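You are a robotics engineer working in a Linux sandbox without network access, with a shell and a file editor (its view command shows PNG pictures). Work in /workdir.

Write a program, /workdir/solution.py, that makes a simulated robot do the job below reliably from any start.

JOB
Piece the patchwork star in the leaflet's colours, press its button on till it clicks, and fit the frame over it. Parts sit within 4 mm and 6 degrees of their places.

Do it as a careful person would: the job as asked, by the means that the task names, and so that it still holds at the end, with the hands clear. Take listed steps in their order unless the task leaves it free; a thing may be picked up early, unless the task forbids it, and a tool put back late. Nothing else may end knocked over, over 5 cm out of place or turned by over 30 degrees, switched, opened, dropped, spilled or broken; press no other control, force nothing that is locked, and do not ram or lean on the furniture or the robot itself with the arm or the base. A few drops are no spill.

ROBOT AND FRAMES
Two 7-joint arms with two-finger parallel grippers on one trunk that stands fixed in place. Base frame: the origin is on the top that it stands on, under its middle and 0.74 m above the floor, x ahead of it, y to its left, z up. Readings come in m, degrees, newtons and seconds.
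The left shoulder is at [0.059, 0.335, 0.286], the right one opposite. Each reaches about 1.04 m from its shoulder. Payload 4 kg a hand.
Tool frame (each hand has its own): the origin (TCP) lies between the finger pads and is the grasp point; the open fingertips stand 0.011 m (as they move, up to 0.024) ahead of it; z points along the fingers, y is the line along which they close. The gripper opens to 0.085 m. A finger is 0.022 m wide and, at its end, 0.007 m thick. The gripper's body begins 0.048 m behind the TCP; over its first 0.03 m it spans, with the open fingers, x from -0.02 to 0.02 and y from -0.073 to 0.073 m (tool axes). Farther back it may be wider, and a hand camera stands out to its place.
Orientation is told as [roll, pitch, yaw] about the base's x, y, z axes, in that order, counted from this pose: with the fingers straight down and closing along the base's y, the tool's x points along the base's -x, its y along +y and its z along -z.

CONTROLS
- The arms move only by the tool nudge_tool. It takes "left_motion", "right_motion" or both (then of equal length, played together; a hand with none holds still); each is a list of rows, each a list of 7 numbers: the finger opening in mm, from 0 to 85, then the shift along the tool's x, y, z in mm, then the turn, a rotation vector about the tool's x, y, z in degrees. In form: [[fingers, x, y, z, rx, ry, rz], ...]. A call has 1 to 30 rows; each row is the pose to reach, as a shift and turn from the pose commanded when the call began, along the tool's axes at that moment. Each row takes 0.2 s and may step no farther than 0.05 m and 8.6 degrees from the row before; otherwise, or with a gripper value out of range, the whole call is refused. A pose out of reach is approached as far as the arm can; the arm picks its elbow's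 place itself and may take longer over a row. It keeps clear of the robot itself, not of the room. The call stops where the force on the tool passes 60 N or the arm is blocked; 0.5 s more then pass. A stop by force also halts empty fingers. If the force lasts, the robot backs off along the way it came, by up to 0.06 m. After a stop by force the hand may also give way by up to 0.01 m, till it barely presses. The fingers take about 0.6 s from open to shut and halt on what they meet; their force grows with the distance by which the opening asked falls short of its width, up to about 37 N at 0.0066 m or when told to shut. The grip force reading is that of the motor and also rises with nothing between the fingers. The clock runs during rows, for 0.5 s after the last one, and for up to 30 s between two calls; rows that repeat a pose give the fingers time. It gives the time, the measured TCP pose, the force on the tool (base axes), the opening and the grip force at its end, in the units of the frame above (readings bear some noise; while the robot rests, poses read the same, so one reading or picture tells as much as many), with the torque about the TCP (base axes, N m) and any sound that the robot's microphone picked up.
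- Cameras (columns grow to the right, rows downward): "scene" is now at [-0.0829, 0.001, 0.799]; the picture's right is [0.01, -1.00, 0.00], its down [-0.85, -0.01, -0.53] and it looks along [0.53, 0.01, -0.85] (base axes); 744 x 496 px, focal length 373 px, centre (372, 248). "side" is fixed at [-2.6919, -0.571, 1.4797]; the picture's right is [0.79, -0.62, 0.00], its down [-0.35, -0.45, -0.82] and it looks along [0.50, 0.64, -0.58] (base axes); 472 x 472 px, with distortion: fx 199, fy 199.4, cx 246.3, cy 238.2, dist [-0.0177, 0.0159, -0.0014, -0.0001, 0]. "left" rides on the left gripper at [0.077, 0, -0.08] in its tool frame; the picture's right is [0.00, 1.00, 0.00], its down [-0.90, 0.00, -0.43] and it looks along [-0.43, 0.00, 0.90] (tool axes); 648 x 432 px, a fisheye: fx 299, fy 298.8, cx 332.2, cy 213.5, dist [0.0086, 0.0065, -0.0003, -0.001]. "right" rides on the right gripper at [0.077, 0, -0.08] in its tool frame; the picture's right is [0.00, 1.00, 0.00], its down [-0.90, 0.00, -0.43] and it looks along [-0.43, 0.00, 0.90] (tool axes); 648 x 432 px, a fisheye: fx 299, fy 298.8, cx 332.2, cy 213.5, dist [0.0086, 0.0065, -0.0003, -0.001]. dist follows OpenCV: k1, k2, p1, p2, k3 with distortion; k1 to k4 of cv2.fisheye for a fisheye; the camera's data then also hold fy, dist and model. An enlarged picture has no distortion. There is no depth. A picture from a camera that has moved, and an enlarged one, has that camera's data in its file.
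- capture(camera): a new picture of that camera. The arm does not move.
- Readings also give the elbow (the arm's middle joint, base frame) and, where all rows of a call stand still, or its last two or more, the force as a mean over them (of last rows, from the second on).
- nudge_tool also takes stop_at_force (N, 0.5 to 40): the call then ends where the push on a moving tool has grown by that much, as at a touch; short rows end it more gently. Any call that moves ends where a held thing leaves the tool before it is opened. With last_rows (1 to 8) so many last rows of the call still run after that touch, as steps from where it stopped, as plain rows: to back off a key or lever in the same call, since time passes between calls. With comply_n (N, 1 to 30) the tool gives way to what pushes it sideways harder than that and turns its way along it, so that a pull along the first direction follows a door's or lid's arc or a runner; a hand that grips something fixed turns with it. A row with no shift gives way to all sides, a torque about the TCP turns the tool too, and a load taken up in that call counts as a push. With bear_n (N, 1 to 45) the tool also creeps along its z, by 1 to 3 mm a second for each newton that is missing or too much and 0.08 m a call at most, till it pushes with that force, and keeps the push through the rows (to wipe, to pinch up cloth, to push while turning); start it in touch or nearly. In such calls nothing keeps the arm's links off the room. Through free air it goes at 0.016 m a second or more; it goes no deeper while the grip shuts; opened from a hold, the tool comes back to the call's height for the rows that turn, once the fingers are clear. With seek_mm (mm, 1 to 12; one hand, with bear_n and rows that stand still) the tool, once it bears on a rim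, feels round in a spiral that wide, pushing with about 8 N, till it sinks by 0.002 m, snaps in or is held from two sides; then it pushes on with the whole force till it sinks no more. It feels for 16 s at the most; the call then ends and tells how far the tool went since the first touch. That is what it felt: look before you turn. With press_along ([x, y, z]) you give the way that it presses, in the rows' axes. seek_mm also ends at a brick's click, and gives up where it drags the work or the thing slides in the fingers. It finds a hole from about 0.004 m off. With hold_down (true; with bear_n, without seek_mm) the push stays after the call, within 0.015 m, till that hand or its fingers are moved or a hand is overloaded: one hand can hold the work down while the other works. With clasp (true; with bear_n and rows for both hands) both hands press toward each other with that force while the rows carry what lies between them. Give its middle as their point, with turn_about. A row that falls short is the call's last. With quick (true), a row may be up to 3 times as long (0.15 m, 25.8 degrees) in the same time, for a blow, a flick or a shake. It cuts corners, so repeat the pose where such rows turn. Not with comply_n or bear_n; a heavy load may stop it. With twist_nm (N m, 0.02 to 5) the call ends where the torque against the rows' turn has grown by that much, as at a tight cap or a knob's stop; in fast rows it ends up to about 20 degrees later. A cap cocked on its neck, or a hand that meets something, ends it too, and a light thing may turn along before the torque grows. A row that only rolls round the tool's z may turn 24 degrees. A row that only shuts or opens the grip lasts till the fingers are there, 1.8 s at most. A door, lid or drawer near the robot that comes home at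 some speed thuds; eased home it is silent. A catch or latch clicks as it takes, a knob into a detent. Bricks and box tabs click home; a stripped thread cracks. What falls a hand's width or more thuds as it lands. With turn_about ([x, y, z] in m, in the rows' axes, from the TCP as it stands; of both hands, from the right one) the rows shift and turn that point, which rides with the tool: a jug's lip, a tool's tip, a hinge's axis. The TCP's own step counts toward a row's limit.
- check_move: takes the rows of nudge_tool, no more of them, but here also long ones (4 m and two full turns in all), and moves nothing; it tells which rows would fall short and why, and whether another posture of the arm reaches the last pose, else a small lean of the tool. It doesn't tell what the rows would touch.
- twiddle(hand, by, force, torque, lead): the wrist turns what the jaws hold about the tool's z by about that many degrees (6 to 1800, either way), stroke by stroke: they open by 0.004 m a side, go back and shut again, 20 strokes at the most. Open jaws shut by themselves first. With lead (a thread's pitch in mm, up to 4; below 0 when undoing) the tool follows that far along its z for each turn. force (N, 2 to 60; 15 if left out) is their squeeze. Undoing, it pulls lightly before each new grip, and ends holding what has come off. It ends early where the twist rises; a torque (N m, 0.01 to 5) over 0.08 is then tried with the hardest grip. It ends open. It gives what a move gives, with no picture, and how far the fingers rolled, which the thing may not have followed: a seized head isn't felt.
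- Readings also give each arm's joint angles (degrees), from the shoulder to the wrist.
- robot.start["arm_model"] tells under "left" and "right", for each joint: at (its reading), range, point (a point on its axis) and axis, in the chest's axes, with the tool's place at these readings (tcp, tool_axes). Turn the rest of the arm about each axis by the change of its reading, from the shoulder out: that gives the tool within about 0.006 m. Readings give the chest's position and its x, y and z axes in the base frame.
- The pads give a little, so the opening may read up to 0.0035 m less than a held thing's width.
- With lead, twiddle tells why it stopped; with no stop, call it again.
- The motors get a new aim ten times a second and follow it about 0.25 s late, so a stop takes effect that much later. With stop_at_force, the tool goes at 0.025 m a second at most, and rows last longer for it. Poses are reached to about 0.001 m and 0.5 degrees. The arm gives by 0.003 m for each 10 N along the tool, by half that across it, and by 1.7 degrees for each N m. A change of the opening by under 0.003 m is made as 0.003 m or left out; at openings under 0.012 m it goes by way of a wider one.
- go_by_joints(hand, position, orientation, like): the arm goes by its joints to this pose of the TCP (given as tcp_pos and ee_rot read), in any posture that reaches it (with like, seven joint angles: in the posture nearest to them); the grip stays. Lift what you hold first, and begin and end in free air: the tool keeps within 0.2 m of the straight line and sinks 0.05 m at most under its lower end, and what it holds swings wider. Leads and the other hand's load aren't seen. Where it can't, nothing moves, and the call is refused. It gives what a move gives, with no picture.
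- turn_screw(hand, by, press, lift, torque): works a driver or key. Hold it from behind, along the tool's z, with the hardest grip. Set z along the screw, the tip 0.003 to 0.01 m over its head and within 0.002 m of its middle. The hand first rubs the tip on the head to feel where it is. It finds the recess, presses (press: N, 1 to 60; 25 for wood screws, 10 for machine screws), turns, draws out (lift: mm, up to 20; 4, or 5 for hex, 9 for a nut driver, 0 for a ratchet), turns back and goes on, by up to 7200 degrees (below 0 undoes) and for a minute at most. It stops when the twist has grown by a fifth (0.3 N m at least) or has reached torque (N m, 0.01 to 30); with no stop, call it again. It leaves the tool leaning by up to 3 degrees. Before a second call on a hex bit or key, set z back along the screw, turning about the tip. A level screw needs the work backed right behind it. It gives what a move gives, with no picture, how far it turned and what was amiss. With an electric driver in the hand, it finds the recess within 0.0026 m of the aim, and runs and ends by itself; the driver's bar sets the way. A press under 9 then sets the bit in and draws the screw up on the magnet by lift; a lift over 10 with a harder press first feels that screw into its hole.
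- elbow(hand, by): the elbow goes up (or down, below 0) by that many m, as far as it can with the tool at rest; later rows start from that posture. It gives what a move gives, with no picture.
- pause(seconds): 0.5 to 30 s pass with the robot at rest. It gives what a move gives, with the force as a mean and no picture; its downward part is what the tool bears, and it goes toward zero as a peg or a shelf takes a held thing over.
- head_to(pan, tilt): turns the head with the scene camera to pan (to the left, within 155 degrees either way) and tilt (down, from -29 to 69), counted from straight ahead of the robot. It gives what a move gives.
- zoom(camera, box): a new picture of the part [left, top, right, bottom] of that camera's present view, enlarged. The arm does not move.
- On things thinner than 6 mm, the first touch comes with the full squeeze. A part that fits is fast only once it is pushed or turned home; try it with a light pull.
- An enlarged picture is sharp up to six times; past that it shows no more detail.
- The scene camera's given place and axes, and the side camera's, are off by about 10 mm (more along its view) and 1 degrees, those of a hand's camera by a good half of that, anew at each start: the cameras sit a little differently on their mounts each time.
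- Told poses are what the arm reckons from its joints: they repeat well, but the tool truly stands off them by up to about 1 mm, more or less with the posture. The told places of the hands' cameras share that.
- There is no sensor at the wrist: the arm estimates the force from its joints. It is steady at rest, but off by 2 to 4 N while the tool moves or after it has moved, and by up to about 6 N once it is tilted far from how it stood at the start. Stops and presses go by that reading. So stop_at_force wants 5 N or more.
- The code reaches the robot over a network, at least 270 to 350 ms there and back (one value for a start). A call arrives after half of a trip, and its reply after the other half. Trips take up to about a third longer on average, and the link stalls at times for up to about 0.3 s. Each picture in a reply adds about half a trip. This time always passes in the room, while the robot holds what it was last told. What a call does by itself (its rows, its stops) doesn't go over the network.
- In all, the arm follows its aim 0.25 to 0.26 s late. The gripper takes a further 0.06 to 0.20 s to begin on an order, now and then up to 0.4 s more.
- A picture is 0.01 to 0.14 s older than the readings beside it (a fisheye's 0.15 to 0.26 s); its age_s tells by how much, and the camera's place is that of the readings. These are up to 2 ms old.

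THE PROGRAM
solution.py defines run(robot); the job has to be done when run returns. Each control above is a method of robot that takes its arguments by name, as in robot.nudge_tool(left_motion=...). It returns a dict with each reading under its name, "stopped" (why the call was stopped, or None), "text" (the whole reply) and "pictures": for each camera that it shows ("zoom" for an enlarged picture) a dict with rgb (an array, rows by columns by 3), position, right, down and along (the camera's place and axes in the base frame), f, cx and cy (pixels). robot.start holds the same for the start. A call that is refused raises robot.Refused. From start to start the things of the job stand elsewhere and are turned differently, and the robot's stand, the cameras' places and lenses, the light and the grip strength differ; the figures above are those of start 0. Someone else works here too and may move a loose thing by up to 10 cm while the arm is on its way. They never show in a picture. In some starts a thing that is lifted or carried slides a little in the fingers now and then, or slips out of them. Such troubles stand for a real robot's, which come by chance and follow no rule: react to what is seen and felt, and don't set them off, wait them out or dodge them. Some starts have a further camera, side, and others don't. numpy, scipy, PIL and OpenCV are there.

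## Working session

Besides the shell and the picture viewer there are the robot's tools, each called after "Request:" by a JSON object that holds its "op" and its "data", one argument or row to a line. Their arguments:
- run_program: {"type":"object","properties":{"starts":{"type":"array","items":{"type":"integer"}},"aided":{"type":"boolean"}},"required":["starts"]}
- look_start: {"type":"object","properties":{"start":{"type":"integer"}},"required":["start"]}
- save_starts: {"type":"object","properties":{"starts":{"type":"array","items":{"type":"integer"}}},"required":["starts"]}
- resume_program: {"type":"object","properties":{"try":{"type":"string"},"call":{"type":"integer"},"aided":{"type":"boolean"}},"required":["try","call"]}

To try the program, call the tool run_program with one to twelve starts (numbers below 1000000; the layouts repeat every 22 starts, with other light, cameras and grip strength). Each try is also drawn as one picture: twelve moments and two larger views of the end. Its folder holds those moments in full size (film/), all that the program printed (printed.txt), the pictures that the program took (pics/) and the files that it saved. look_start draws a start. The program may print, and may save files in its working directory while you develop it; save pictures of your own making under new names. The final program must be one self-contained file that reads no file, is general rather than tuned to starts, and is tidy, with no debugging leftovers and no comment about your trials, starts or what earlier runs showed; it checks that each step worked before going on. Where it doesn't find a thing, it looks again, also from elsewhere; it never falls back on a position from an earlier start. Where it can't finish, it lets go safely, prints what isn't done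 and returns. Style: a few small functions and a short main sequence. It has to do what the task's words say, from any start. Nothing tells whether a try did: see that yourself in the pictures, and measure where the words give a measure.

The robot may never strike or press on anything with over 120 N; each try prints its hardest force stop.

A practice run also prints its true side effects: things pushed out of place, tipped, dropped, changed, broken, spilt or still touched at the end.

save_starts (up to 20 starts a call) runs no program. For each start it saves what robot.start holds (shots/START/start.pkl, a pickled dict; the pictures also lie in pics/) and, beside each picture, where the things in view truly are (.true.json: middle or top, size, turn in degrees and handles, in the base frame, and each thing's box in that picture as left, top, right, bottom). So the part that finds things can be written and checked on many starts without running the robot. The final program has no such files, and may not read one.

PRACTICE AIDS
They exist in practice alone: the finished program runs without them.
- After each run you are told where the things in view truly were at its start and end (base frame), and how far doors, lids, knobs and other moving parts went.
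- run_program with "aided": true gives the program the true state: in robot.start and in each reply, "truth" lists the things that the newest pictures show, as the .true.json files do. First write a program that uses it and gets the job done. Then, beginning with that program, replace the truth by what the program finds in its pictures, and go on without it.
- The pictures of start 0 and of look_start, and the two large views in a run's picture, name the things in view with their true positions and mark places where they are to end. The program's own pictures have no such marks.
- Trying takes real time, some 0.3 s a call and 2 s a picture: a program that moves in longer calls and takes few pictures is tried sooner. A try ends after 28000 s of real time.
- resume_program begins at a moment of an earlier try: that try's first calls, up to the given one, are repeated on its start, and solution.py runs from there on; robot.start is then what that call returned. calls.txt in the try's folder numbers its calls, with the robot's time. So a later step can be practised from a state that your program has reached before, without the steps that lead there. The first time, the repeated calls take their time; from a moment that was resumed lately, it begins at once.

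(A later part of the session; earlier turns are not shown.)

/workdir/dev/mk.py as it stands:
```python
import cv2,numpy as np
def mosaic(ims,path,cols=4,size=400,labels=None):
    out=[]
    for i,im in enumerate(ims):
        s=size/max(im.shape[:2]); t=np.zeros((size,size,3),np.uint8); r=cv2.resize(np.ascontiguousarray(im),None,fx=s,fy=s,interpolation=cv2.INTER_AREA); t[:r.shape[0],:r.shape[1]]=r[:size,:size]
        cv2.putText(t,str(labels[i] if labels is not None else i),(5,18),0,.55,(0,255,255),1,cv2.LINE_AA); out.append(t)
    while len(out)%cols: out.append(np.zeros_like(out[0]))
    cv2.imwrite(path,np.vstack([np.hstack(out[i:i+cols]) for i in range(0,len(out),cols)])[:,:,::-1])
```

```bash
cd /workdir && cat src/e_plan.py src/f_job.py
```

```text
# ---------------------------------------------------------------- planning

# shape: its width between the pads, and poses at its middle whose y axis is a closing line
SIDES = {SQUARE: (49.2, [pose(z=10, rz=turn) for turn in range(0, 360, 90)]),
         TRIANGLE: (34.3, [pose(z=10, rz=turn) for turn in (90, 270)]),
         DIAMOND: (34.5, [pose(z=10, rz=turn) for turn in (22.5, 157.5, 202.5, 337.5)]),
         BUTTON: (23.9, [pose(z=5.5, rz=turn) for turn in range(0, 360, 30)]),
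         FRAME: (27.6, [pose(rz=turn) @ pose(0, 96.2, 25, rz=flip) for turn in range(0, 360, 90) for flip in (0, 180)])}
DEPTHS = {BUTTON: (3, 0.5), FRAME: (3.5,)}  # how far the fingertips may pass that middle, where not as on a patch


@dataclass
class Grip:
    arm: Arm
    tool: np.ndarray  # in the part's frame
    width: float
    opening: float
    cost: float


def over(bench, tool):
    """The tool pose raised so far that the hand and its load pass over everything on the mat."""
    lowest = apply(tool, hand_points(40))[:, 2].min() - 12
    if bench.load:
        lowest = bench.load.at(tool @ bench.load.pose).surface()[:, 2].min()
    tops = [thing.surface()[:, 2].max() for thing in bench.things(bench.tray)]
    return raised(tool, max([*tops, bench.tray.middle[2] + PIN_TOP]) + 11 - lowest)


def backed(tool, distance):
    """The tool pose drawn back as steeply upward as the pads allow."""
    way = np.array([0, 0, 1]) - tool[2, 1] * tool[:3, 1]
    return pose(*distance * way / norm(way)) @ tool


def has_room(bench, tool, gaps, but=None):
    """Whether the hand keeps off the mat, the things on it and what stands behind it."""
    hand = apply(tool, np.vstack([hand_points(gap) for gap in gaps]))
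    _, behind, above = apply(inv(bench.tray.pose), hand).T
    return above.min() > 1 - TRAY_FLOOR and (behind - above).max() < 185 and bench.clearance(hand, but) > 0.7


def headroom(bench, tool, width, but=None):
    """How far above the tool pose the fingers first have room to open."""
    lifts = np.arange(0.5, 14, 0.5)
    return next((lift for lift in lifts if has_room(bench, raised(tool, lift), (width, width + 8), but)), np.inf)


def holds_on(part):
    """Tool poses, in the part's frame, that hold it by its sides or faces from above: (pose, width, cost)."""
    shape, upright = part.shape, tilt_of(part.pose) < 20
    lines = [(line, SIDES[shape][0], DEPTHS.get(shape, (-2, -5))) for line in SIDES[shape][1]]
    lines += [(pose(z=shape.height / 2, rx=turn), shape.height, (4, -3, -10)) for turn in (90, -90)]
    for (line, width, depths), lean in product(lines, range(-176, 180, 8)):
        ahead, aside, down = (part.pose @ line @ tool_pose([0, 0, 0], 0, lean))[2, :3]
        if down < (-0.84 if upright else -0.45) and abs(aside) < 0.72:
            for rank, depth in enumerate(depths):
                tool = line @ tool_pose([0, 0, 0], 0, lean) @ pose(z=depth - fingertip(width))
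                if not 50 < tilt_of(tool) < 80:
                    yield tool, width, 0.3 * (rank + abs(ahead)) + max(0, -0.5 * ahead) + 0.7 * norm(tool[:2, 2])


def grips_on(bench, part, but):
    """The holds on a part for which the hand has room and which an arm reaches."""
    for hold, width, cost in holds_on(part):
        tool = part.pose @ hold
        margin = next((margin for margin in (16, 6) if has_room(bench, tool, (width, width + margin), but)), None)
        for arm in bench.arms if margin else []:
            strain = max(arm.strain(tool), arm.strain(raised(tool, 50)), 0.8)
            extra = abs(arm.winding(tool) - arm.wound()) / 3000 + 0.3 * (arm is not bench.arm) + 0.15 * (margin < 16)
            if strain < 1:
                yield Grip(arm, hold, width, width + margin, cost + strain + extra)


def free_spots(bench, part):
    """Points on the mat with room for this part: the roomiest, and of those the nearest to the tray."""
    def crowding(point):
        room = min(bench.clearance([point], part), 25 + np.min([436, 176] - abs(apply(inv(bench.mat.pose), point)[:2])))
        return norm(point - bench.tray.middle) / 30 - min(room, 150 if part.shape is FRAME else 70)

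    spots = []
    for point in sorted(apply(bench.mat.pose, np.mgrid[-390:391:15, -135:136:15, 6:7].reshape(3, -1).T), key=crowding):
        if all(norm(point - other) > 40 for other in spots):
            spots.append(point)
    return spots[:12]


def resting_poses(bench, part, hold, spots):
    """Poses at the spots in which a part that is held thus can be let go: upright, or tipped so as to fall upright."""
    axis = np.cross(hold[:3, 2], [0, 1e-6, -1])
    tipped = pose(0, 0, 0, *axis / norm(axis) * max(135 - tilt_of(hold), 0))
    height = bench.level - part.at(tipped).surface()[:, 2].min()
    return [pose(*point[:2], height, rz=turn) @ tipped for point in spots for turn in range(0, 360, 45)]


def best_move(bench, part, options):
    """The easiest of these pairs of a grip and a goal that can be carried out, or None."""
    def cost(option):
        grip, goal = option
        arm, tool = grip.arm, goal @ grip.tool
        strain = max(arm.strain(tool), arm.strain(raised(tool, 45 + min(tilt_of(goal), 45))), 0.8)
        roll = abs(arm.winding(tool) - arm.winding(part.pose @ grip.tool))
        return grip.cost + strain + roll / 1500 + apart(goal, bench.tray.pose) / 600 if strain < 1 else np.inf

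    costs = np.array([cost(option) for option in options])
    for grip, goal in (options[i] for i in np.argsort(costs) if costs[i] < np.inf):
        in_tray = apart(goal, bench.tray.pose) < 100
        if in_tray or bench.clearance(part.at(goal).surface(), part) > 5:
            if headroom(bench, goal @ grip.tool, grip.width, part) < (14 if in_tray else 8):
                return grip, goal
    return None


def move_aside(bench, part, grips):
    """The easiest way to put the part on a free spot with one of these grips, or None."""
    spots = free_spots(bench, part)
    return best_move(bench, part, [(grip, goal) for grip in grips for goal in resting_poses(bench, part, grip.tool, spots)])


def plan(bench, part, goals):
    """The best grip on the part with one of the goals, or else with a free spot on the mat. None if it is hemmed in.

    A grip from its underside comes without a goal, as the part has to be turned over first.
    """
    grips = sorted(grips_on(bench, part, part), key=lambda grip: grip.cost)
    move = best_move(bench, part, [(grip, goal) for grip in grips if tilt_of(grip.tool) > 145 for goal in goals])
    move = move or move_aside(bench, part, [grip for grip in grips if tilt_of(grip.tool) > 80][:20])
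    return move or next(((grip, None) for grip in grips if tilt_of(grip.tool) < 50), None)


# ---------------------------------------------------------------- handling

def pick(bench, part, grip):
    arm, tool = grip.arm, part.pose @ grip.tool
    arm.go(backed(tool, 20), opening=grip.opening)
    arm.go(tool, stride=4, stop_at_force=10)
    arm.move(opening=grip.width - 8)
    if abs(arm.gap - grip.width) > 2.5:
        bench.doubts.append(part.middle)
        raise Trouble(f"the fingers have missed the {part}")
    bench.loose.remove(part)
    bench.load = part.at(inv(grip.tool))


def haul(bench, *goals, **options):
    """Moves the loaded hand, and checks that the load is still in it."""
    width = bench.arm.gap
    stopped = bench.arm.move(*goals, **options)
    if bench.arm.gap < width - 4:
        part, bench.load = bench.load, None
        raise Trouble(f"the {part} has slipped out")
    return stopped


def carry(bench, goal):
    """Brings the load over the goal; higher up if it has to be righted on the way."""
    extra, ends = min(tilt_of(bench.in_hand().pose), 45), (backed(bench.arm.aim, 10), goal @ inv(bench.load.pose))
    start, end = (raised(over(bench, tool), extra) for tool in ends)
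    if haul(bench, start, end, stride=30):
        raise Trouble(f"the {bench.load} has not arrived")


def lower(bench, goal):
    """Lowers the load toward the goal for as far as the fingers have room; tells how far it stopped short."""
    arm, tool = bench.arm, goal @ inv(bench.load.pose)
    lift = min(headroom(bench, tool, arm.gap), 15)
    haul(bench, raised(over(bench, tool), -8))
    stopped = haul(bench, raised(tool, lift), stride=3, stop_at_force=18)
    return arm.pose[2, 3] - tool[2, 3] - lift if stopped else 0.0


def release(bench):
    """Opens the fingers a little and lifts them clear; what they held is loose again."""
    if bench.load:
        bench.loose.append(bench.in_hand())
    arm, bench.load = bench.arm, None
    arm.move(opening=arm.gap + 8)
    clear = backed(arm.aim, 25)
    arm.move(clear, max(clear, over(bench, clear), key=lambda tool: tool[2, 3]))


def spare_place(bench):
    """A free pose on the mat for the load."""
    grip = Grip(bench.arm, inv(bench.load.pose), bench.arm.gap, OPEN, 0)
    move = move_aside(bench, bench.in_hand(), [grip])
    if not move:
        raise Trouble(f"there is no room for the {bench.load}")
    return move[1]


def turn_over(bench):
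    """Passes an upside-down load tip to tip to the other hand, and tells where that one can put it."""
    giver, taker, part, width = bench.arm, bench.other(bench.arm), bench.load, bench.arm.gap
    meeting = pose(*(giver.shoulder + taker.shoulder) / 2 + [450, 0, 90])
    twist, spacing = (45, -5) if part.shape is BUTTON else (-45, 4)  # on the thin button the fingers mesh crosswise
    postures = {}
    for arm, turn, back in ((giver, 45, 0), (taker, twist, spacing + 40)):
        arm.park()
        postures[arm] = arm.aim, arm.joints
        arm.swing(meeting @ pose(rx=-90 * arm.mirror) @ tool_pose([0, 0, fingertip(width) + back], 180 + turn), FACING)
    taker.go(opening=width + 16)
    taker.move(taker.aim @ pose(z=40), stride=4, stop_at_force=10)
    taker.move(opening=width - 8)
    if abs(taker.gap - width) < 2.5:
        bench.arm, bench.load = taker, part.at(inv(taker.pose) @ bench.in_hand().pose)
    empty = bench.other(bench.arm)
    empty.move(opening=width + 16)
    empty.move(empty.aim @ pose(z=-60))
    for arm in (empty, bench.arm):
        arm.swing(*postures[arm])
    return spare_place(bench)


def put_down(bench, goal):
    """Carries the load to the goal, lets go of it there and sees how it lies."""
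    carry(bench, goal)
    if apart(goal, bench.tray.pose) < 100:
        place = inv(bench.tray.pose) @ goal
        measure_load(bench)
        if bench.load.shape is not FRAME:
            measure_tray(bench)
        goal = bench.tray.pose @ place
    if lower(bench, goal) > 5:
        raise Trouble(f"the {bench.load} does not go down")
    release(bench)
    part = bench.loose[-1]
    part.pose = goal if tilt_of(goal) < 1 else pose(*goal[:2, 3], bench.level)
    if part.shape is FRAME or tilt_of(goal) > 1:
        bench.overlook(part.middle, 220 + part.shape.radius)
    measure(bench, part)


def fingers_on(bench, part):
    """Brings an arm's shut fingers over the part, and tells the tool pose at which they touch its top."""
    def cost(option):
        arm, tool = option
        return arm is not bench.arm, tilt_of(tool) < 170, abs(arm.winding(tool) - arm.wound())

    top = part.middle + [0, 0, 100 - 100 * part.meets(part.middle + [0, 0, 100], [part.middle])[0]]
    tools = [tool_pose(top, yaw, lean) @ pose(z=-fingertip(0)) for yaw in range(0, 360, 30) for lean in (0, 24, -24)]
    options = [(arm, tool) for arm, tool in product(bench.arms, tools)
               if arm.strain(tool) < 0.97 and has_room(bench, raised(tool, 4), [0], part)]
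    if not options:
        raise Trouble(f"the fingers cannot get at the {part}")
    arm, tool = min(options, key=cost)
    bench.use(arm)
    arm.go(over(bench, tool), opening=0)
    arm.go(raised(tool, 8))
    return tool


def slide(bench, part, goal):
    """Slides a part to the goal under the fingertips, and sees where it has got to."""
    start = fingers_on(bench, part)
    end = goal @ inv(part.pose) @ start
    bench.arm.move(raised(start, -3), raised(end, -3), stride=2)
    bench.arm.go(over(bench, end))
    bench.arm.go(opening=60)
    measure(bench, part)


def unhem(bench, part):
    """Slides a part that the fingers cannot get at to where they can."""
    for distance, angle in product((10, 20, 35, 60, 90), range(0, 360, 15)):
        way = [part.at(pose(*reach * direction(angle)) @ part.pose) for reach in range(5, distance + 1, 5)]
        free = all(bench.clearance(step.surface()[::4] + [0, 0, 3], part) > -1 for step in way)
        if free and part.shape is not FRAME and any(grips_on(bench, way[-1], part)):
            return slide(bench, part, way[-1].pose)
    raise Trouble(f"the fingers cannot get at the {part}")


def bring(bench, part, goals):
    """Takes a loose part to one of the goals, or on its way there."""
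    for look in range(4):
        move = plan(bench, part, goals)
        if not move:
            return unhem(bench, part)
        grip, goal = move
        hover = over(bench, backed(part.pose @ grip.tool, 20))
        if look and apart(hover, grip.arm.aim) < 10 and norm(turn_of(inv(hover) @ grip.arm.aim)) < 12:
            pick(bench, part, grip)
            return put_down(bench, turn_over(bench) if goal is None else goal)
        bench.use(grip.arm)
        grip.arm.go(hover, opening=grip.opening)
        if tilt_of(part.pose) < 1:
            measure(bench, part)
    raise Trouble(f"the {part} does not lie still")


def press(bench, button):
    """Presses on the button, harder and harder, till it is heard to click."""
    tool = fingers_on(bench, button)
    for depth in range(6, 31, 4):
        if bench.arm.move(raised(tool, -depth), stride=2) or bench.arm.clicked:
            break
    bench.arm.go(over(bench, tool))
    if not any(arm.clicked for arm in bench.arms):
        raise Trouble("the button has not clicked")


# ---------------------------------------------------------------- the job

def install(bench, place):
    """Works on the nearest fitting part till it sits in the place."""
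    nudges = 0
    for _ in range(8):
        there = bench.in_tray(place)
        part = min((part for part in bench.loose if part.colour == place.colour),
                   key=lambda part: (part.middle[2] < bench.level + 13, apart(part.pose, there.pose)))
        strays = [other for other in bench.loose if other is not part and other.distance(there.surface()).min() < -2]
        misfit = part.misfit(there)
        if strays:
            bring(bench, strays[0], [])
        elif misfit > (12 if place.colour in FABRICS else 7):
            bring(bench, part, there.alike())
        elif place.colour in FABRICS and misfit > (2 if nudges < 2 else TOLERANCE):
            slide(bench, part, min(there.alike(), key=lambda goal: norm(goal - part.pose)))
            measure_tray(bench)
            nudges += 1
        else:
            if place.shape is BUTTON:
                part.pose = there.pose
                press(bench, part)
            bench.loose.remove(part)
            return bench.laid.append(place)
    raise Trouble(f"the {place} will not sit in its place")


def let_go(bench):
    """Sets down on the mat what the working hand still holds, and lifts the hand clear."""
    with suppress(Trouble):
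        if bench.load:
            goal = spare_place(bench)
            bench.doubts.append(goal[:3, 3])
            carry(bench, goal)
            lower(bench, goal)
    if bench.wanted:
        release(bench)


def piece_together(bench):
    """Finds out where everything is, then does what is left of the job."""
    find_tray(bench)
    bench.wanted = bench.wanted or read_leaflet(bench)
    survey(bench)
    check_patches(bench)
    for _ in range(2 * len(bench.wanted)):
        for place in bench.missing()[:1]:
            install(bench, place)
            if place.colour in FABRICS and bench.missing()[0].colour not in FABRICS:
                check_patches(bench)


def run(robot):
    bench = Bench(robot)
    for _ in range(10):
        try:
            piece_together(bench)
            break
        except (Trouble, robot.Refused) as trouble:
            print("Trouble:", trouble)
            let_go(bench)
    for arm in bench.arms:
        arm.park()
    if bench.missing() or not bench.wanted:
        print("Not done:", ", ".join(map(str, bench.missing())) or "the whole job")
```

```bash
cd /workdir && ls runs | tail -12 && cat runs/020_start2/printed.txt | grep -v check_patches | head -60
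```

```text
017_start8
018_start19
018_start7
018_start8
019_start1
019_start2
019_start3
019_start5
020_start1
020_start2
020_start3
020_start5
#53 DROP cream square
#83 the cream square sits badly in the fingers
#142 DROP pink triangle
#360 DROP green diamond
#422 DROP brass button
#495 the button has not clicked
#532 a brass button is not to be seen
#567 a brass button is not to be seen
#602 a brass button is not to be seen
#637 a brass button is not to be seen
#641 Not done: brass button, brown frame {'let_go': 10, 'hunt': 8, 'examine': 17, 'slide': 2} | real 1978 cpu 258
```

```bash
cd /workdir && cat dev/x6.py dev/footer.py dev/dbg.py show py; cat dev/t12.py
```

```text
_plain_carry = carry
_DROP = {}


def carry(bench, goal):
    rnd = _DROP.setdefault('rnd', np.random.default_rng(int(abs(bench.arm.mount[:3, 3].sum()) * 1e5)))
    done = _DROP.setdefault('done', set()); k = len(bench.laid)
    picks = _DROP.setdefault('picks', {int(rnd.integers(0, 8)), int(rnd.integers(8, 16)), int(rnd.integers(4, 16)), int(rnd.integers(16, 18))})
    if k in picks and k not in done and tilt_of(bench.in_hand().pose) < 10:
        done.add(k); arm = bench.arm
        start, end = over(bench, backed(arm.aim, 10)), over(bench, goal @ inv(bench.load.pose))
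        way = arm.path([start, end], 10); left = np.array([apart(p, end) for p in way]); back = rnd.uniform(15, 170)
        at = way[np.abs(left - back).argmin()]
        haul(bench, start, at, stride=30)
        arm.move(at @ pose(*rnd.uniform(-12, 12, 2)), opening=arm.gap + 3, stride=4)
        part, bench.load = bench.load, None
        raise Trouble(f"DROP {part}")
    _plain_carry(bench, goal)


import pickle as _pickle, traceback as _tb, time as _time, builtins as _b
_LOG=[]; _SUM=[]
def _log(*a): _LOG.append(' '.join(map(str,a)))
def print(*a):
    _log('>>',*a); _SUM.append(f'#{len(_REC.log)} '+' '.join(map(str,a))[:110])
def _l(v): return str(np.round(v,1).tolist()).replace(',','')
class _Rec:
    def __init__(s, robot):
        s._r=robot; s.start=robot.start; s.Refused=robot.Refused; s.log=[]
    def __getattr__(s, name):
        def call(**kw):
            r=getattr(s._r,name)(**kw)
            e=dict(r); e['pictures']={k:{**p,'rgb':None} for k,p in r['pictures'].items()}
            s.log.append((name,kw,e)); n=len(s.log)
            side=kw.get('hand') or ('left' if 'left_motion' in kw else 'right')
            if side+'_tcp_pos' in r:
                extra=[l[:100] for l in r['text'].split('\n') if not l.startswith(('time','left_','right_','chest','head')) and 'joints allow' not in l]
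                rows=kw.get(side+'_motion',[[0]])
                _log(f"#{n} t{r['time']} {name[:4] if name!='nudge_tool' else ''}{side[0]} n{len(rows)} g{rows[-1][0]:.0f}",_l(np.array(r[side+'_tcp_pos'])*1000),_l(r[side+'_ee_rot']),'F',_l(r[side+'_force']),'gap',round(r[side+'_finger_gap']*1000,1),'q',_l(np.int32(r[side+'_joint angles'])),*extra)
            return r
        return call
_FITS=[]
_fit=fit
def _plain(t): return (t.shape.name,t.colour,t.pose)
def fit(views,thing,spread,others=(),*a,**k):
    R,s=_fit(views,thing,spread,others,*a,**k); T=R.pose; d=inv(thing.pose)@T; who=[f.name for f in _tb.extract_stack() if not f.name.startswith('<') and f.name not in('best_fit','level_fit')][-2]
    _FITS.append(dict(n=len(_REC.log),who=who,view=views[-1].pose,thing=_plain(thing),others=[_plain(o) for o in [*views[-1].fingers,*others]],T=T,s=s))
    line=f"#{len(_REC.log)} fit {who} {thing} s={s:.2f} {_l(T[:3,3])} yaw {heading(T[:3,0]):.1f} tilt {tilt_of(T):.1f} d {_l(np.r_[d[:3,3],turn_of(d)])}"
    if _LOG and _LOG[-1].split(' s=')[0]==line.split(' s=')[0] and who not in('check_patches','measure_load'):
        if s>float(_LOG[-1].split(' s=')[1][:4]): _LOG[-1]=line
    else: _log(line)
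    return R,s
_COUNT={}; _STATES=[]
def _trace(name):
    f=globals()[name]
    def g(bench,*a):
        _COUNT[name]=_COUNT.get(name,0)+1
        if bench.tray: _STATES.append(dict(n=len(_REC.log),name=name,args=[_plain(x) if isinstance(x,Thing) else x for x in a[:1]],tray=bench.tray.pose,wanted=[_plain(t) for t in bench.wanted],laid=[bench.wanted.index(t) for t in bench.laid],loose=[_plain(t) for t in bench.loose],load=bench.load and _plain(bench.load),mat=bench.mat and bench.mat.pose,doubts=list(bench.doubts),arm=bench.arm and bench.arm.side,arms=[{k:v for k,v in vars(x).items() if k not in('robot','lens')} for x in bench.arms]))
        _log(f'#{len(_REC.log)} == {name}',*[x for x in a if isinstance(x,(Thing,str))][:1]); r=f(bench,*a)
        if name=='examine': _log('   ->',r and (_l(r.middle),round(tilt_of(r.pose))))
        return r
    globals()[name]=g
for _n in ('examine','hunt','slide','unhem','install','let_go','bring','survey'): _trace(_n)
_Bench=Bench
class Bench(_Bench):
    def __init__(s,robot):
        global _B
        _Bench.__init__(s,robot); _B=s
_move=Arm.move
def _mv(s,*a,**k):
    r=_move(s,*a,**k); _LOG[-1]+=' OFF '+_l(s.pose[:3,3]-s.aim[:3,3])+_l(turn_of(s.pose@inv(s.aim))); return r
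Arm.move=_mv
_cal=calibrate
def calibrate(b):
    _cal(b); a=b.arm; _log('mount',a.side,_l(a.mount[:3,3]-TOLD_MOUNT[:3,3]),np.round(turn_of(inv(TOLD_MOUNT)@a.mount),2),'tray',_l(b.tray.middle))
_run=run
def run(robot):
    global _REC
    _REC=_Rec(robot); t0=_time.time()
    if 'arm_model' not in robot.start or 'left' not in robot.start['pictures'] or robot.start.get('time',1)>0:
        st=dict(_REC.pause(seconds=0.5)); st['arm_model']=robot.start.get('arm_model',_ARM_MODEL)
        st['pictures']={c:_REC.capture(camera=c)['pictures'][c] for c in ('left','right')}; _REC.start=st
    try: _run(_REC)
    except Exception: _log(_tb.format_exc()); _SUM.append('CRASH '+_tb.format_exc()[-400:])
    _pickle.dump((dict(_REC.start),_REC.log,_FITS),open('log.pkl','wb')); open('log.txt','w').write('\n'.join(_LOG)+'\n')
    _pickle.dump({k:np.float32(v) for k,v in _B.palette.counts.items()},open('palette.pkl','wb')); _pickle.dump(_STATES,open('states.pkl','wb'))
    _b.print('\n'.join([x.replace('Trouble: ','') for x in _SUM[:9]+_SUM[9:][-2:]]),{k:v for k,v in _COUNT.items() if k not in('install','bring','survey')},'| real',round(_time.time()-t0),'cpu',round(_time.process_time()))
import sys,json,glob,pickle,time,os,re
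sys.path.insert(0,'/workdir/dev')
from mk import mosaic
for _f in sorted(glob.glob('/workdir/src/[a-z]_*.py')): exec(compile(open(_f).read(),_f,'exec'))
np.set_printoptions(suppress=True,precision=2,linewidth=170)
def v6(T): return np.r_[T[:3,3],turn_of(T)]
def overlay(view,things,others=(),im=None,col=(0,255,0)):
    im=np.uint8(view.rgb).copy() if im is None else im
    for t in things:
        for e in view.project(apply(t.pose,visible_edges(view,t,[o for o in others if o is not t]))):
            a,b=e[0]*.7+e[1]*.3,e[0]*.3+e[1]*.7
            cv2.line(im,tuple(np.int32(a*16).tolist()),tuple(np.int32(b*16).tolist()),col,1,cv2.LINE_AA,4)
    return im
SH={s.name:s for s in (SQUARE,TRIANGLE,DIAMOND,BUTTON,FRAME,TRAY,MAT)}; SH['whole']=TRAY
class Run:
    def __init__(s,name):
        s.d=glob.glob(f'/workdir/runs/{name}')[0]; s.name=s.d.split('/')[-1]
        s.start,L,s.fits=pickle.load(open(s.d+'/log.pkl','rb')); s.L=[None]+L
        fs=sorted((f for f in glob.glob(s.d+'/pics/*.png') if '/000_' not in f),key=lambda f:int(f.split('/')[-1].split('_')[0]))
        ns=[n for n in range(1,len(s.L)) for _ in s.L[n][2]['pictures']]; s.files=dict(zip(ns,fs[len(fs)-len(ns):]))
    def view(s,n):
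        p=dict(next(iter(s.L[n][2]['pictures'].values()))); p['rgb']=cv2.imread(s.files[n])[:,:,::-1]
        fs=[f for f in s.fits if s.L[f['n']][1].get('camera')==s.L[n][1]['camera']]
        if not fs: return View(p)
        f=min(fs,key=lambda f:abs(f['n']-n)+1000*(f['n']<n)); q=dict(next(iter(s.L[f['n']][2]['pictures'].values()))); q['rgb']=p['rgb']
        return View(p,inv(View(q).pose)@f['view'])
    def gap(s,n):
        side=s.L[n][1]['camera']
        return next((1000*s.L[k][2][side+'_finger_gap'] for k in range(n,0,-1) if side+'_finger_gap' in s.L[k][2]),85.2)
    def thing(s,t,n): return Thing(fingers(s.gap(n)) if t[0]=='fingers' else SH[t[0]],t[2],t[1])
    def case(s,f): return s.view(f['n']),s.thing(f['thing'],f['n']),[s.thing(o,f['n']) for o in f['others']]
    def shot(s,n):
        fs=[f for f in s.fits if f['n']==n]
        if not fs: return np.uint8(s.view(n).rgb)
        im=None
        for nm in {f['thing'][:2] for f in fs}:
            f=max((f for f in fs if f['thing'][:2]==nm),key=lambda f:f['s']); v,t,o=s.case(f); im=overlay(v,[t.at(f['T'])],o,im)
        return im
    def states(s,name=None): return [x for x in pickle.load(open(s.d+'/states.pkl','rb')) if name in(None,x['name'])]
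    def bench(s,st):
        b=Bench.__new__(Bench); b.palette=Palette(); b.palette.counts=pickle.load(open(s.d+'/palette.pkl','rb')); T=lambda t:Thing(SH[t[0]],t[2],t[1])
        b.tray=Thing(TRAY,st['tray'],'wooden'); b.wanted=list(map(T,st['wanted'])); b.laid=[b.wanted[i] for i in st['laid']]; b.loose=list(map(T,st['loose']))
        b.load=st['load'] and T(st['load']); b.mat=Thing(MAT,st['mat'],'mat'); b.doubts=list(st['doubts']); b.arms=[]
        for d in st['arms']:
            a=Arm.__new__(Arm); vars(a).update(d); b.arms.append(a)
        b.arm=b.arms[st['arm']=='right']; return b
    def fview(s,n,b):
        p=dict(s.L[n][2]['pictures']['zoom']); p['rgb']=cv2.imread(s.files[n])[:,:,::-1]; m=b.arms[s.L[n][1]['camera']=='right'].mount
        v=View(p,inv(TOLD_MOUNT)@m); v.fingers=[Thing(fingers(s.gap(n)),v.pose@inv(m),'hand')]; return v
def runs(pat): return [Run(d.split('/')[-1]) for d in sorted(glob.glob('/workdir/runs/'+pat)) if os.path.exists(d+'/log.pkl')]
#!/usr/bin/env python3
import sys,re
t=open('/workdir/runs/'+sys.argv[1].replace('/','_start')+'/log.txt').read()
a=int(sys.argv[2]) if len(sys.argv)>2 else 0; b=int(sys.argv[3]) if len(sys.argv)>3 else 1e9; n=0
for l in t.split('\n'):
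    m=re.match(r'#(\d+)',l)
    if m: n=int(m.group(1))
    if 'q' not in sys.argv[4:]: l=re.sub(r' q \[[^\]]*\]','',l)
    l=re.sub(r'stopped in (row \d+) \(\w+ hand\): the force on the tool changed[^O]*',r'FORCE \1 ',l)
    if a<=n<=b: print(l[:260])
#!/bin/bash
cd /workdir/dev; OMP_NUM_THREADS=1 PYTHONPATH=$PYTHONPATH:/workdir/dev python3 "$@"
from dbg import *
from armmodel import _ARM_MODEL as M
from scipy.optimize import least_squares
def fk(side,q):
    m=M[side]; T=np.eye(4)
    for a,p,ax,qq in zip(m['at'],m['point'],m['axis'],q):
        p=1000*np.array(p); T=T@pose(*p)@pose(0,0,0,*np.array(ax)*(qq-a))@pose(*-p)
    return pose(z=285.8)@T@pose_of(1000*np.array(m['tcp']),np.array(m['tool_axes']).T)
for side,mir in (('left',1),('right',-1)):
  for tw in (0,45):
    G=pose(509,0,376,rx=-90*mir)@tool_pose([0,0,30],180+tw)
    def res(x):
        d=inv(G)@fk(side,np.insert(x,2,0)); return np.r_[d[:3,3],5*turn_of(d)]
    s=min((least_squares(res,[15*0,15,100,q5,80,0]) for q5 in (-60,60)),key=lambda s:s.cost+abs(s.x[5])*1e-3); print(side,G[:3,2],G[:3,3],np.insert(s.x,2,0),round(s.cost,3))
```

```bash
cd /workdir && ./show 020/2 415 535 | grep -v check_patches | cut -c1-200
```

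```text
#415 t890.4 l n11 g85 [463.3 50.1 268.9] [-0.1 9.7 179.7] F [0.3 -0.5 2.4] gap 85.1 OFF [0.3 -0.7 -0.3][0.1 0.3 -0.2]
#416 t892.8 l n8 g40 [698.9 68.6 94.1] [0.0 8.0 -179.8] F [1.0 -1.1 2.3] gap 39.7 OFF [0.7 0.1 -0.5][-0.0 0.0 0.2]
#417 fit measure brass button s=0.71 [699.6 69.5 9.1] yaw 0.0 tilt 0.0 d [-0.7 0.6 0.0 0.0 0.0 0.0]
#418 t895.7 l n3 g40 [699.4 69.2 55.7] [0.0 -0.2 -179.8] F [0.6 -0.2 2.5] gap 39.7 OFF [-0.2 -0.3 0.1][-0.0 0.2 0.2]
#419 t898.0 l n7 g40 [699.6 69.9 35.4] [0.0 -0.2 -179.8] F [1.4 -0.2 3.5] gap 39.7 OFF [-0.0 0.4 -0.2][-0.0 0.2 0.2]
#420 t900.1 l n2 g16 [699.6 69.8 35.8] [0.0 -0.1 -179.8] F [1.4 -0.2 3.6] gap 24.0 OFF [-0.0 0.2 0.3][-0.0 0.0 0.1]
#421 t902.1 l n5 g16 [660.6 66.2 86.6] [0.0 -0.1 -179.8] F [4.2 0.0 1.4] gap 24.0 OFF [-0.2 0.8 0.7][-0.0 0.1 0.2]
#422 t903.8 l n4 g27 [666.2 56.7 85.5] [0.0 -0.2 -179.8] F [1.0 -0.4 1.0] gap 26.9 OFF [-0.1 0.3 -0.4][-0.0 0.2 0.2]
>> Trouble: DROP brass button
#422 == let_go
#423 t905.3 l n2 g35 [666.2 56.8 85.7] [0.0 -0.1 -179.8] F [1.0 -0.3 1.0] gap 34.9 OFF [-0.1 0.4 -0.2][-0.0 0.1 0.2]
#424 t906.9 l n3 g35 [666.6 56.3 111.0] [0.0 -0.1 -179.8] F [1.7 -1.1 0.8] gap 34.9 OFF [0.3 -0.1 0.1][-0.0 0.1 0.2]
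#425 t909.2 l n7 g85 [462.4 51.4 269.2] [0.1 10.3 179.8] F [2.2 -2.1 1.8] gap 85.1 OFF [-0.6 0.6 0.0][-0.1 -0.3 -0.1]
#426 fit find_tray  whole s=0.66 [525.7 49.3 21.3] yaw 89.8 tilt 0.0 d [-1.4 -0.7 0.0 0.0 0.0 -0.1]
#426 == survey
#427 t912.8 l n8 g85 [498.9 339.7 316.8] [0.2 10.3 179.8] F [2.3 -1.1 1.6] gap 85.1 OFF [-0.4 0.5 -0.1][-0.2 -0.3 -0.1]
#429 t916.5 l n8 g85 [499.8 50.2 316.7] [0.0 10.1 179.9] F [2.2 -0.4 0.7] gap 85.1 OFF [0.6 1.0 -0.2][-0.0 -0.1 0.1]
#431 t919.6 l n8 g85 [435.5 -240.1 296.6] [0.0 21.7 -180.0] F [1.7 1.2 4.0] gap 85.1 OFF [-1.0 0.5 -0.7][0.0 0.3 0.2]
#432 fit survey mat mat s=0.77 [560.9 49.0 9.1] yaw 90.0 tilt 0.0 d [-0.1 0.3 0.0 0.0 0.0 0.0]
#433 t926.5 l n8 g85 [463.7 49.0 189.6] [0.2 10.1 179.7] F [2.1 -1.5 2.1] gap 85.1 OFF [-0.0 -0.5 0.4][-0.2 -0.1 -0.2]
#434 == install brass button
#434 == bring brass button
#435 t931.2 l n7 g40 [684.0 64.0 93.7] [0.1 0.1 -170.1] F [1.9 -1.0 2.2] gap 40.3 OFF [0.3 -0.0 -0.1][-0.1 -0.1 -0.1]
#436 fit measure brass button s=0.53 [681.0 64.6 9.1] yaw 10.0 tilt 0.0 d [-2.6 1.0 0.0 0.0 0.0 -0.0]
#437 t934.0 l n2 g40 [680.9 65.0 54.5] [0.1 0.1 -170.1] F [2.2 -0.3 1.0] gap 40.3 OFF [-0.1 0.4 -1.1][-0.1 -0.1 -0.1]
#438 t936.0 l n6 g40 [681.4 64.5 35.2] [0.1 0.1 -170.1] F [0.0 -0.8 2.5] gap 40.3 OFF [0.4 -0.1 -0.4][-0.1 -0.1 -0.1]
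#439 t938.2 l n2 g16 [681.4 64.4 35.4] [0.1 0.1 -170.1] F [0.5 -1.0 2.0] gap 23.0 OFF [0.3 -0.1 -0.1][-0.1 -0.1 -0.1]
#440 t940.9 l n9 g16 [525.4 48.8 86.8] [-0.2 -0.1 179.9] F [1.3 -1.9 2.6] gap 23.0 OFF [0.1 -0.4 0.7][0.2 0.1 0.1]
#441 fit measure_load brass button s=0.77 [525.9 48.4 61.9] yaw -0.1 tilt 0.2 d [0.5 -0.5 1.6 -0.4 0.0 0.0]
#441 fit measure_load brass button s=0.51 [524.9 48.5 60.3] yaw -0.1 tilt 0.2 d [-0.4 -0.4 0.1 -0.0 -0.0 0.0]
#442 fit measure_tray wooden tray s=0.62 [524.9 49.8 21.3] yaw 89.8 tilt 0.0 d [0.6 0.4 0.0 0.0 0.0 -0.1]
#443 t943.5 l n2 g16 [524.5 48.8 75.8] [-0.7 -0.1 179.9] F [-0.3 -2.0 1.5] gap 23.0 OFF [0.2 -0.8 0.1][0.3 0.2 0.2]
#444 t945.4 l n5 g16 [524.7 48.4 74.2] [-0.7 0.1 179.9] F [-2.1 1.0 15.9] gap 23.0 OFF [0.4 -1.2 7.6][0.3 0.0 0.2]
#445 t947.4 l n2 g31 [524.7 48.5 74.1] [-0.7 -0.1 179.9] F [1.5 -1.5 4.0] gap 31.4 OFF [0.0 0.0 0.0][0.0 -0.0 0.0]
#446 t949.0 l n3 g31 [524.4 48.8 102.0] [-0.6 -0.1 179.9] F [1.6 -1.4 -1.3] gap 31.4 OFF [0.0 0.0 0.0][-0.0 0.0 0.0]
#447 fit measure brass button s=0.33 [520.6 49.9 41.3] yaw 0.0 tilt 0.0 d [0.2 0.9 0.0 0.0 0.0 0.0]
#447 == examine brass button
#448 t951.3 l n4 g85 [462.3 50.6 171.4] [0.0 10.0 179.7] F [2.5 -0.5 2.1] gap 85.1 OFF [-0.6 0.6 -0.1][-0.0 -0.0 -0.1]
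#449 t953.2 l n4 g85 [491.6 -40.1 171.3] [-0.1 9.9 179.7] F [2.5 -0.1 2.3] gap 85.1 OFF [-0.3 -0.2 -0.2][0.1 0.1 -0.0]
#451 t955.9 l n6 g85 [492.4 140.8 171.7] [0.0 10.0 179.7] F [3.4 -2.5 1.2] gap 85.1 OFF [-0.3 0.7 0.2][-0.0 -0.0 -0.1]
#453 t958.1 l n4 g85 [403.6 50.6 171.7] [-0.1 10.0 179.7] F [0.1 -1.0 1.7] gap 85.1 OFF [-0.0 0.2 0.2][0.1 -0.0 -0.0]
#454 fit examine brass button s=0.48 [523.8 48.8 60.9] yaw -66.0 tilt 160.6 d [2.6 -1.8 0.7 -18.6 -15.7 16.1]
   -> ('[526.0 48.7 54.5]', 161)
#454 == bring brass button
#455 t970.5 l n10 g40 [513.9 45.1 117.1] [-17.2 5.1 115.4] F [-0.4 -2.4 1.5] gap 39.7 OFF [-0.1 0.0 -0.3][0.1 -0.1 0.2]
#456 t972.6 l n2 g40 [513.2 44.9 94.7] [-17.3 5.1 114.9] F [0.0 -0.8 1.2] gap 39.7 OFF [-0.8 -0.2 -0.1][0.1 -0.2 -0.3]
#457 t974.9 l n7 g40 [519.4 47.3 75.5] [-17.2 5.1 115.0] F [-0.1 -2.5 3.2] gap 39.7 OFF [0.1 -0.4 -0.2][0.1 -0.1 -0.2]
#458 t976.5 l n2 g16 [519.6 47.3 75.9] [-17.3 5.1 115.0] F [0.1 -2.5 3.6] gap 25.6 OFF [0.3 -0.3 0.3][0.1 -0.1 -0.2]
#459 t980.6 l n16 g16 [434.4 472.6 369.1] [0.1 0.0 168.6] F [0.9 -3.3 1.2] gap 25.6 OFF [-0.3 0.5 -0.9][-0.1 0.0 -0.1]
#460 t987.2 go_bl n1 g0 [507.9 23.8 375.3] [90.1 -44.8 179.9] F [0.1 2.0 1.5] gap 25.6
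#461 t988.6 r n3 g85 [432.7 -470.9 370.2] [0.0 0.0 116.7] F [1.1 -0.1 0.0] gap 85.1 OFF [0.3 0.0 0.2][0.0 0.0 0.2]
#462 t996.3 go_br n1 g0 [507.4 -58.6 375.8] [-90.0 44.8 179.9] F [3.0 -0.4 1.0] gap 85.1
#463 t998.0 r n2 g42 [507.6 -58.3 375.8] [-89.9 44.8 179.9] F [2.4 -0.5 0.9] gap 41.3 OFF [0.2 0.3 0.0][-0.1 0.0 -0.1]
#464 t1001.4 r n12 g42 [507.6 -17.4 375.6] [-89.9 44.8 180.0] F [2.4 -1.4 -0.1] gap 41.3 OFF [0.1 1.1 -0.2][-0.0 0.0 0.1]
#465 t1003.6 r n2 g18 [507.5 -17.6 375.8] [-90.0 44.8 179.9] F [2.1 -1.8 0.6] gap 24.0 OFF [-0.0 0.9 0.0][0.0 -0.0 0.0]
#466 t1005.2 l n2 g42 [508.0 24.0 375.5] [90.0 -44.8 179.9] F [0.6 2.0 1.9] gap 41.9 OFF [0.1 0.2 0.2][0.1 -0.0 -0.1]
#467 t1006.7 l n3 g42 [507.4 84.4 375.8] [90.0 -44.8 180.0] F [1.7 0.5 1.4] gap 41.9 OFF [-0.5 0.6 0.6][0.1 -0.0 0.0]
#468 t1012.4 go_bl n1 g0 [435.2 471.7 369.3] [0.1 -0.2 168.7] F [1.4 -2.7 0.7] gap 41.9
#469 t1020.5 go_br n1 g0 [432.6 -470.7 370.3] [0.0 0.2 116.6] F [1.0 -0.1 0.0] gap 24.0
#470 t1026.5 r n23 g18 [516.0 -128.2 89.9] [3.9 0.1 179.5] F [0.8 0.8 -0.8] gap 24.0 OFF [0.1 0.8 0.7][0.1 0.0 -0.1]
#471 t1027.7 r n2 g18 [515.5 -128.0 78.2] [3.9 0.1 179.5] F [0.5 -0.4 0.0] gap 24.0 OFF [-0.4 1.0 1.0][0.1 0.0 -0.1]
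#472 t1031.6 r n15 g18 [515.5 -127.7 38.8] [3.9 0.2 179.5] F [-1.2 -0.1 4.1] gap 24.0 OFF [-0.4 1.3 3.1][0.1 -0.1 -0.1]
#473 t1033.4 r n2 g32 [515.2 -127.8 38.7] [3.9 0.1 179.5] F [0.0 0.5 -0.1] gap 32.0 OFF [-0.7 1.2 3.0][0.1 0.0 -0.1]
#474 t1035.0 r n3 g32 [515.7 -126.3 96.6] [3.9 0.1 179.5] F [0.9 0.3 -0.4] gap 32.0 OFF [-0.2 1.0 1.0][0.1 0.0 -0.1]
#475 fit measure brass button s=0.75 [513.6 -130.0 9.4] yaw 5.0 tilt 0.0 d [-0.2 0.6 0.0 0.0 0.0 -0.0]
#475 == bring brass button
#476 t1038.5 r n2 g40 [514.1 -129.9 93.8] [-0.2 0.1 -175.2] F [0.3 -0.6 0.0] gap 40.0 OFF [0.5 0.1 -0.0][0.2 -0.1 -0.2]
#477 fit measure brass button s=0.74 [513.6 -130.0 9.4] yaw 5.0 tilt 0.0 d [0.1 0.0 0.0 0.0 0.0 -0.0]
#478 t1041.0 r n2 g40 [513.4 -129.0 55.8] [-0.1 -0.1 -175.2] F [0.1 -0.3 -0.8] gap 40.0 OFF [-0.2 1.0 -0.1][0.1 0.1 -0.2]
#479 t1043.0 r n6 g40 [513.4 -129.8 35.8] [-0.1 -0.1 -175.2] F [0.5 0.4 -0.9] gap 40.0 OFF [-0.2 0.2 -0.1][0.1 0.1 -0.2]
#480 t1045.2 r n2 g16 [513.5 -129.6 36.1] [-0.1 0.0 -175.2] F [0.5 0.4 -0.7] gap 23.7 OFF [-0.1 0.3 0.2][0.1 -0.0 -0.1]
#481 t1048.8 r n10 g16 [525.3 50.0 88.0] [-0.2 0.1 179.8] F [0.2 -0.5 0.5] gap 23.7 OFF [0.4 0.2 2.0][0.2 -0.1 0.0]
#482 fit measure_load brass button s=0.77 [525.0 50.9 60.5] yaw -0.2 tilt 0.4 d [-0.3 0.9 -1.0 0.2 -0.1 -0.0]
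#482 fit measure_load brass button s=0.51 [525.7 50.8 61.4] yaw -0.2 tilt 0.2 d [0.3 0.7 -0.1 0.0 0.0 -0.0]
#483 fit measure_tray wooden tray s=0.61 [524.7 51.0 21.3] yaw 89.9 tilt 0.0 d [1.2 0.2 0.0 0.0 0.0 0.1]
#484 t1051.5 r n2 g16 [523.8 50.9 79.6] [-0.2 0.1 179.8] F [-0.3 -0.7 0.5] gap 23.7 OFF [-0.7 -0.1 1.5][0.3 -0.0 -0.1]
#485 t1053.4 r n5 g16 [524.8 50.2 69.7] [-0.1 0.1 179.8] F [-0.3 -3.1 1.6] gap 23.7 OFF [0.3 -0.8 1.2][0.2 -0.0 -0.1]
#486 t1054.8 r n2 g32 [524.7 51.4 69.6] [0.0 0.1 179.8] F [-0.2 -0.1 0.1] gap 31.7 OFF [0.2 0.4 1.1][0.1 -0.0 -0.1]
#487 t1056.4 r n3 g32 [524.5 51.3 103.1] [-0.1 0.1 179.8] F [-0.1 0.4 -0.1] gap 31.7 OFF [0.0 0.3 1.3][0.2 -0.0 -0.1]
#488 fit measure brass button s=0.59 [523.8 51.0 41.3] yaw 0.0 tilt 0.0 d [-0.1 -0.4 0.0 0.0 0.0 0.0]
#489 t1058.9 r n2 g0 [524.3 51.2 101.1] [0.0 0.1 179.8] F [0.3 0.6 0.1] gap 0.0 OFF [-0.4 0.2 1.0][-0.0 -0.1 -0.2]
#490 t1060.2 r n2 g0 [524.5 51.3 87.8] [-0.1 0.1 -179.7] F [1.4 0.4 -0.2] gap 0.0 OFF [-0.2 0.3 1.2][0.1 -0.1 0.3]
#491 t1062.8 r n9 g0 [524.9 51.5 80.1] [0.0 0.1 -179.7] F [-2.0 -3.0 11.6] gap 0.0 OFF [0.2 0.5 7.5][0.0 -0.1 0.3]
#492 t1064.5 r n4 g0 [525.0 51.6 80.0] [0.0 0.1 -179.7] F [-4.0 -4.7 17.9] gap 0.0 OFF [0.3 0.6 11.4][0.0 -0.1 0.3]
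#493 t1066.2 r n4 g0 [525.1 51.6 79.9] [0.0 0.1 -179.7] F [-5.5 -6.0 22.6] gap 0.0 OFF [0.0 0.0 0.0][-0.0 0.0 0.0]
#494 t1067.5 r n2 g0 [524.2 50.6 84.7] [-0.1 -0.4 179.8] F [0.7 0.0 -0.2] gap 0.0 OFF [0.0 0.0 0.0][0.0 0.0 0.0]
#495 t1068.7 r n2 g0 [524.9 50.3 100.8] [0.0 0.1 179.8] F [0.5 -0.4 -0.6] gap 0.0 OFF [0.2 -0.7 0.7][-0.0 -0.1 -0.2]
>> Trouble: the button has not clicked
#495 == let_go
#496 t1070.2 r n2 g8 [524.8 50.5 100.8] [0.0 0.1 179.8] F [0.5 -0.4 -0.6] gap 8.0 OFF [0.0 -0.3 0.5][-0.0 -0.1 -0.1]
#497 t1071.7 r n3 g8 [524.6 51.3 125.8] [0.0 0.1 179.8] F [-0.2 0.0 0.7] gap 8.0 OFF [-0.2 0.5 0.5][-0.0 -0.1 -0.1]
#498 t1073.7 r n5 g85 [462.4 51.6 269.8] [-0.1 10.0 179.8] F [1.2 0.4 -0.3] gap 84.8 OFF [-0.4 0.5 0.6][0.1 -0.0 -0.1]
#499 fit find_tray  whole s=0.65 [525.5 51.1 21.3] yaw 89.9 tilt 0.0 d [0.2 -0.8 0.0 0.0 0.0 0.0]
#499 == survey
#500 t1078.4 r n14 g85 [431.6 -471.2 370.7] [-0.1 0.0 116.3] F [-0.6 0.6 0.2] gap 84.8 OFF [-0.8 -0.3 0.7][0.0 -0.1 -0.1]
#501 t1082.1 l n10 g85 [482.4 96.3 269.5] [-0.2 10.2 134.9] F [0.6 -1.7 1.9] gap 85.1 OFF [0.6 1.3 0.3][-0.0 -0.3 0.0]
#502 t1084.5 l n7 g85 [499.3 339.8 317.9] [0.1 10.3 180.0] F [1.8 -0.7 0.3] gap 85.1 OFF [0.3 0.7 1.0][-0.1 -0.3 0.1]
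#504 t1087.6 l n8 g85 [497.9 49.6 316.9] [-0.1 10.1 180.0] F [2.9 -0.1 2.4] gap 85.1 OFF [-1.0 0.5 -0.0][0.1 -0.1 0.1]
#506 t1090.6 l n8 g85 [435.3 -240.9 296.8] [-0.1 21.8 179.6] F [2.0 -0.2 1.8] gap 85.1 OFF [-0.9 -0.1 -0.5][0.1 0.2 -0.3]
#507 fit survey mat mat s=0.70 [561.9 49.1 9.1] yaw 89.8 tilt 0.0 d [0.2 -1.0 0.0 0.0 0.0 -0.1]
#507 == hunt brass
#508 t1096.0 l n5 g85 [499.2 -95.5 317.1] [0.0 10.2 179.7] F [-0.3 -1.7 1.4] gap 85.1 OFF [-0.3 0.2 0.2][-0.0 -0.2 -0.2]
#510 t1099.0 l n8 g85 [499.9 194.2 316.6] [0.1 10.2 179.7] F [-0.1 -1.5 3.5] gap 85.1 OFF [-0.4 -0.1 -0.3][-0.1 -0.2 -0.2]
#511 == examine brass button
#512 t1104.6 l n6 g85 [585.4 88.7 150.9] [-0.1 9.8 -179.8] F [0.4 -2.5 0.8] gap 85.1 OFF [0.4 -0.3 -0.6][0.1 0.2 0.3]
#513 t1107.0 l n4 g85 [614.8 -0.2 151.3] [0.0 9.9 -179.8] F [3.3 -1.9 1.7] gap 85.1 OFF [0.1 0.9 -0.1][-0.0 0.0 0.2]
#515 t1109.5 l n5 g85 [614.3 179.7 151.5] [0.0 9.9 -179.8] F [2.3 -1.2 3.0] gap 85.1 OFF [-0.4 0.8 0.1][-0.0 0.0 0.2]
#517 t1112.5 l n4 g85 [525.8 88.8 151.7] [0.0 9.9 -179.8] F [2.3 0.8 0.4] gap 85.1 OFF [-0.2 -0.2 0.3][-0.0 0.0 0.2]
#518 fit examine brass button s=0.78 [655.8 82.6 12.4] yaw 95.8 tilt 102.9 d [-0.5 -0.2 -1.7 -4.1 1.3 -0.1]
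   -> None
#518 == examine brass button
#519 t1118.7 l n4 g85 [584.7 8.8 151.4] [-0.1 9.8 -179.8] F [1.8 0.0 0.6] gap 85.1 OFF [-0.1 -0.2 -0.1][0.1 0.2 0.3]
#520 t1120.5 l n4 g85 [613.9 -80.5 151.6] [-0.1 9.8 -179.8] F [-0.4 0.0 2.3] gap 85.1 OFF [-0.4 0.5 0.1][0.1 0.1 0.2]
#522 t1123.2 l n5 g85 [614.2 99.3 151.7] [0.0 10.1 -179.9] F [0.7 -1.8 -0.1] gap 85.1 OFF [-0.2 0.3 0.2][-0.0 -0.2 0.1]
#524 t1125.6 l n4 g85 [525.7 9.1 151.5] [-0.1 10.1 -180.0] F [-1.4 -0.6 1.2] gap 85.1 OFF [0.0 0.1 -0.0][0.1 -0.2 0.0]
#525 fit examine brass button s=0.55 [655.2 70.0 23.2] yaw -104.0 tilt 86.3 d [4.8 -3.5 -1.0 1.0 2.6 3.7]
   -> None
#525 == examine brass button
#526 t1133.2 l n6 g85 [665.4 164.0 151.7] [0.0 10.1 -179.9] F [1.2 -1.7 0.8] gap 85.1 OFF [0.2 0.2 0.2][-0.0 -0.1 0.2]
#527 t1135.0 l n4 g85 [693.8 73.8 151.3] [-0.1 10.0 -179.9] F [1.6 -2.1 1.9] gap 85.1 OFF [-0.9 -0.0 -0.3][0.1 0.0 0.2]
#529 t1137.4 l n5 g85 [694.5 254.0 152.1] [0.0 10.1 -179.9] F [0.5 -1.7 1.3] gap 85.1 OFF [-0.4 0.2 0.5][-0.0 -0.1 0.1]
#531 t1139.7 l n4 g85 [605.7 164.1 151.6] [-0.1 10.1 -179.9] F [1.3 -1.4 2.2] gap 85.1 OFF [-0.5 0.2 0.0][0.1 -0.1 0.2]
#532 fit examine brass button s=0.28 [728.1 197.4 28.2] yaw -169.0 tilt 94.7 d [-0.5 2.5 2.5 17.2 12.5 -8.7]
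   -> None
>> Trouble: a brass button is not to be seen
#532 == let_go
#533 t1146.8 l n2 g85 [606.1 164.3 151.5] [-0.1 10.1 -179.9] F [1.3 -1.5 2.1] gap 85.1 OFF [-0.1 0.4 -0.1][0.1 -0.1 0.2]
#534 t1148.3 l n3 g85 [605.9 163.8 176.6] [-0.1 10.1 -179.9] F [1.3 -1.8 0.7] gap 85.1 OFF [-0.3 -0.1 0.0][0.1 -0.1 0.2]
#535 t1150.4 l n6 g85 [462.6 51.2 269.2] [-0.1 10.2 -179.9] F [2.1 0.0 2.9] gap 85.1 OFF [-1.0 -0.1 0.0][0.1 -0.2 0.2]
```

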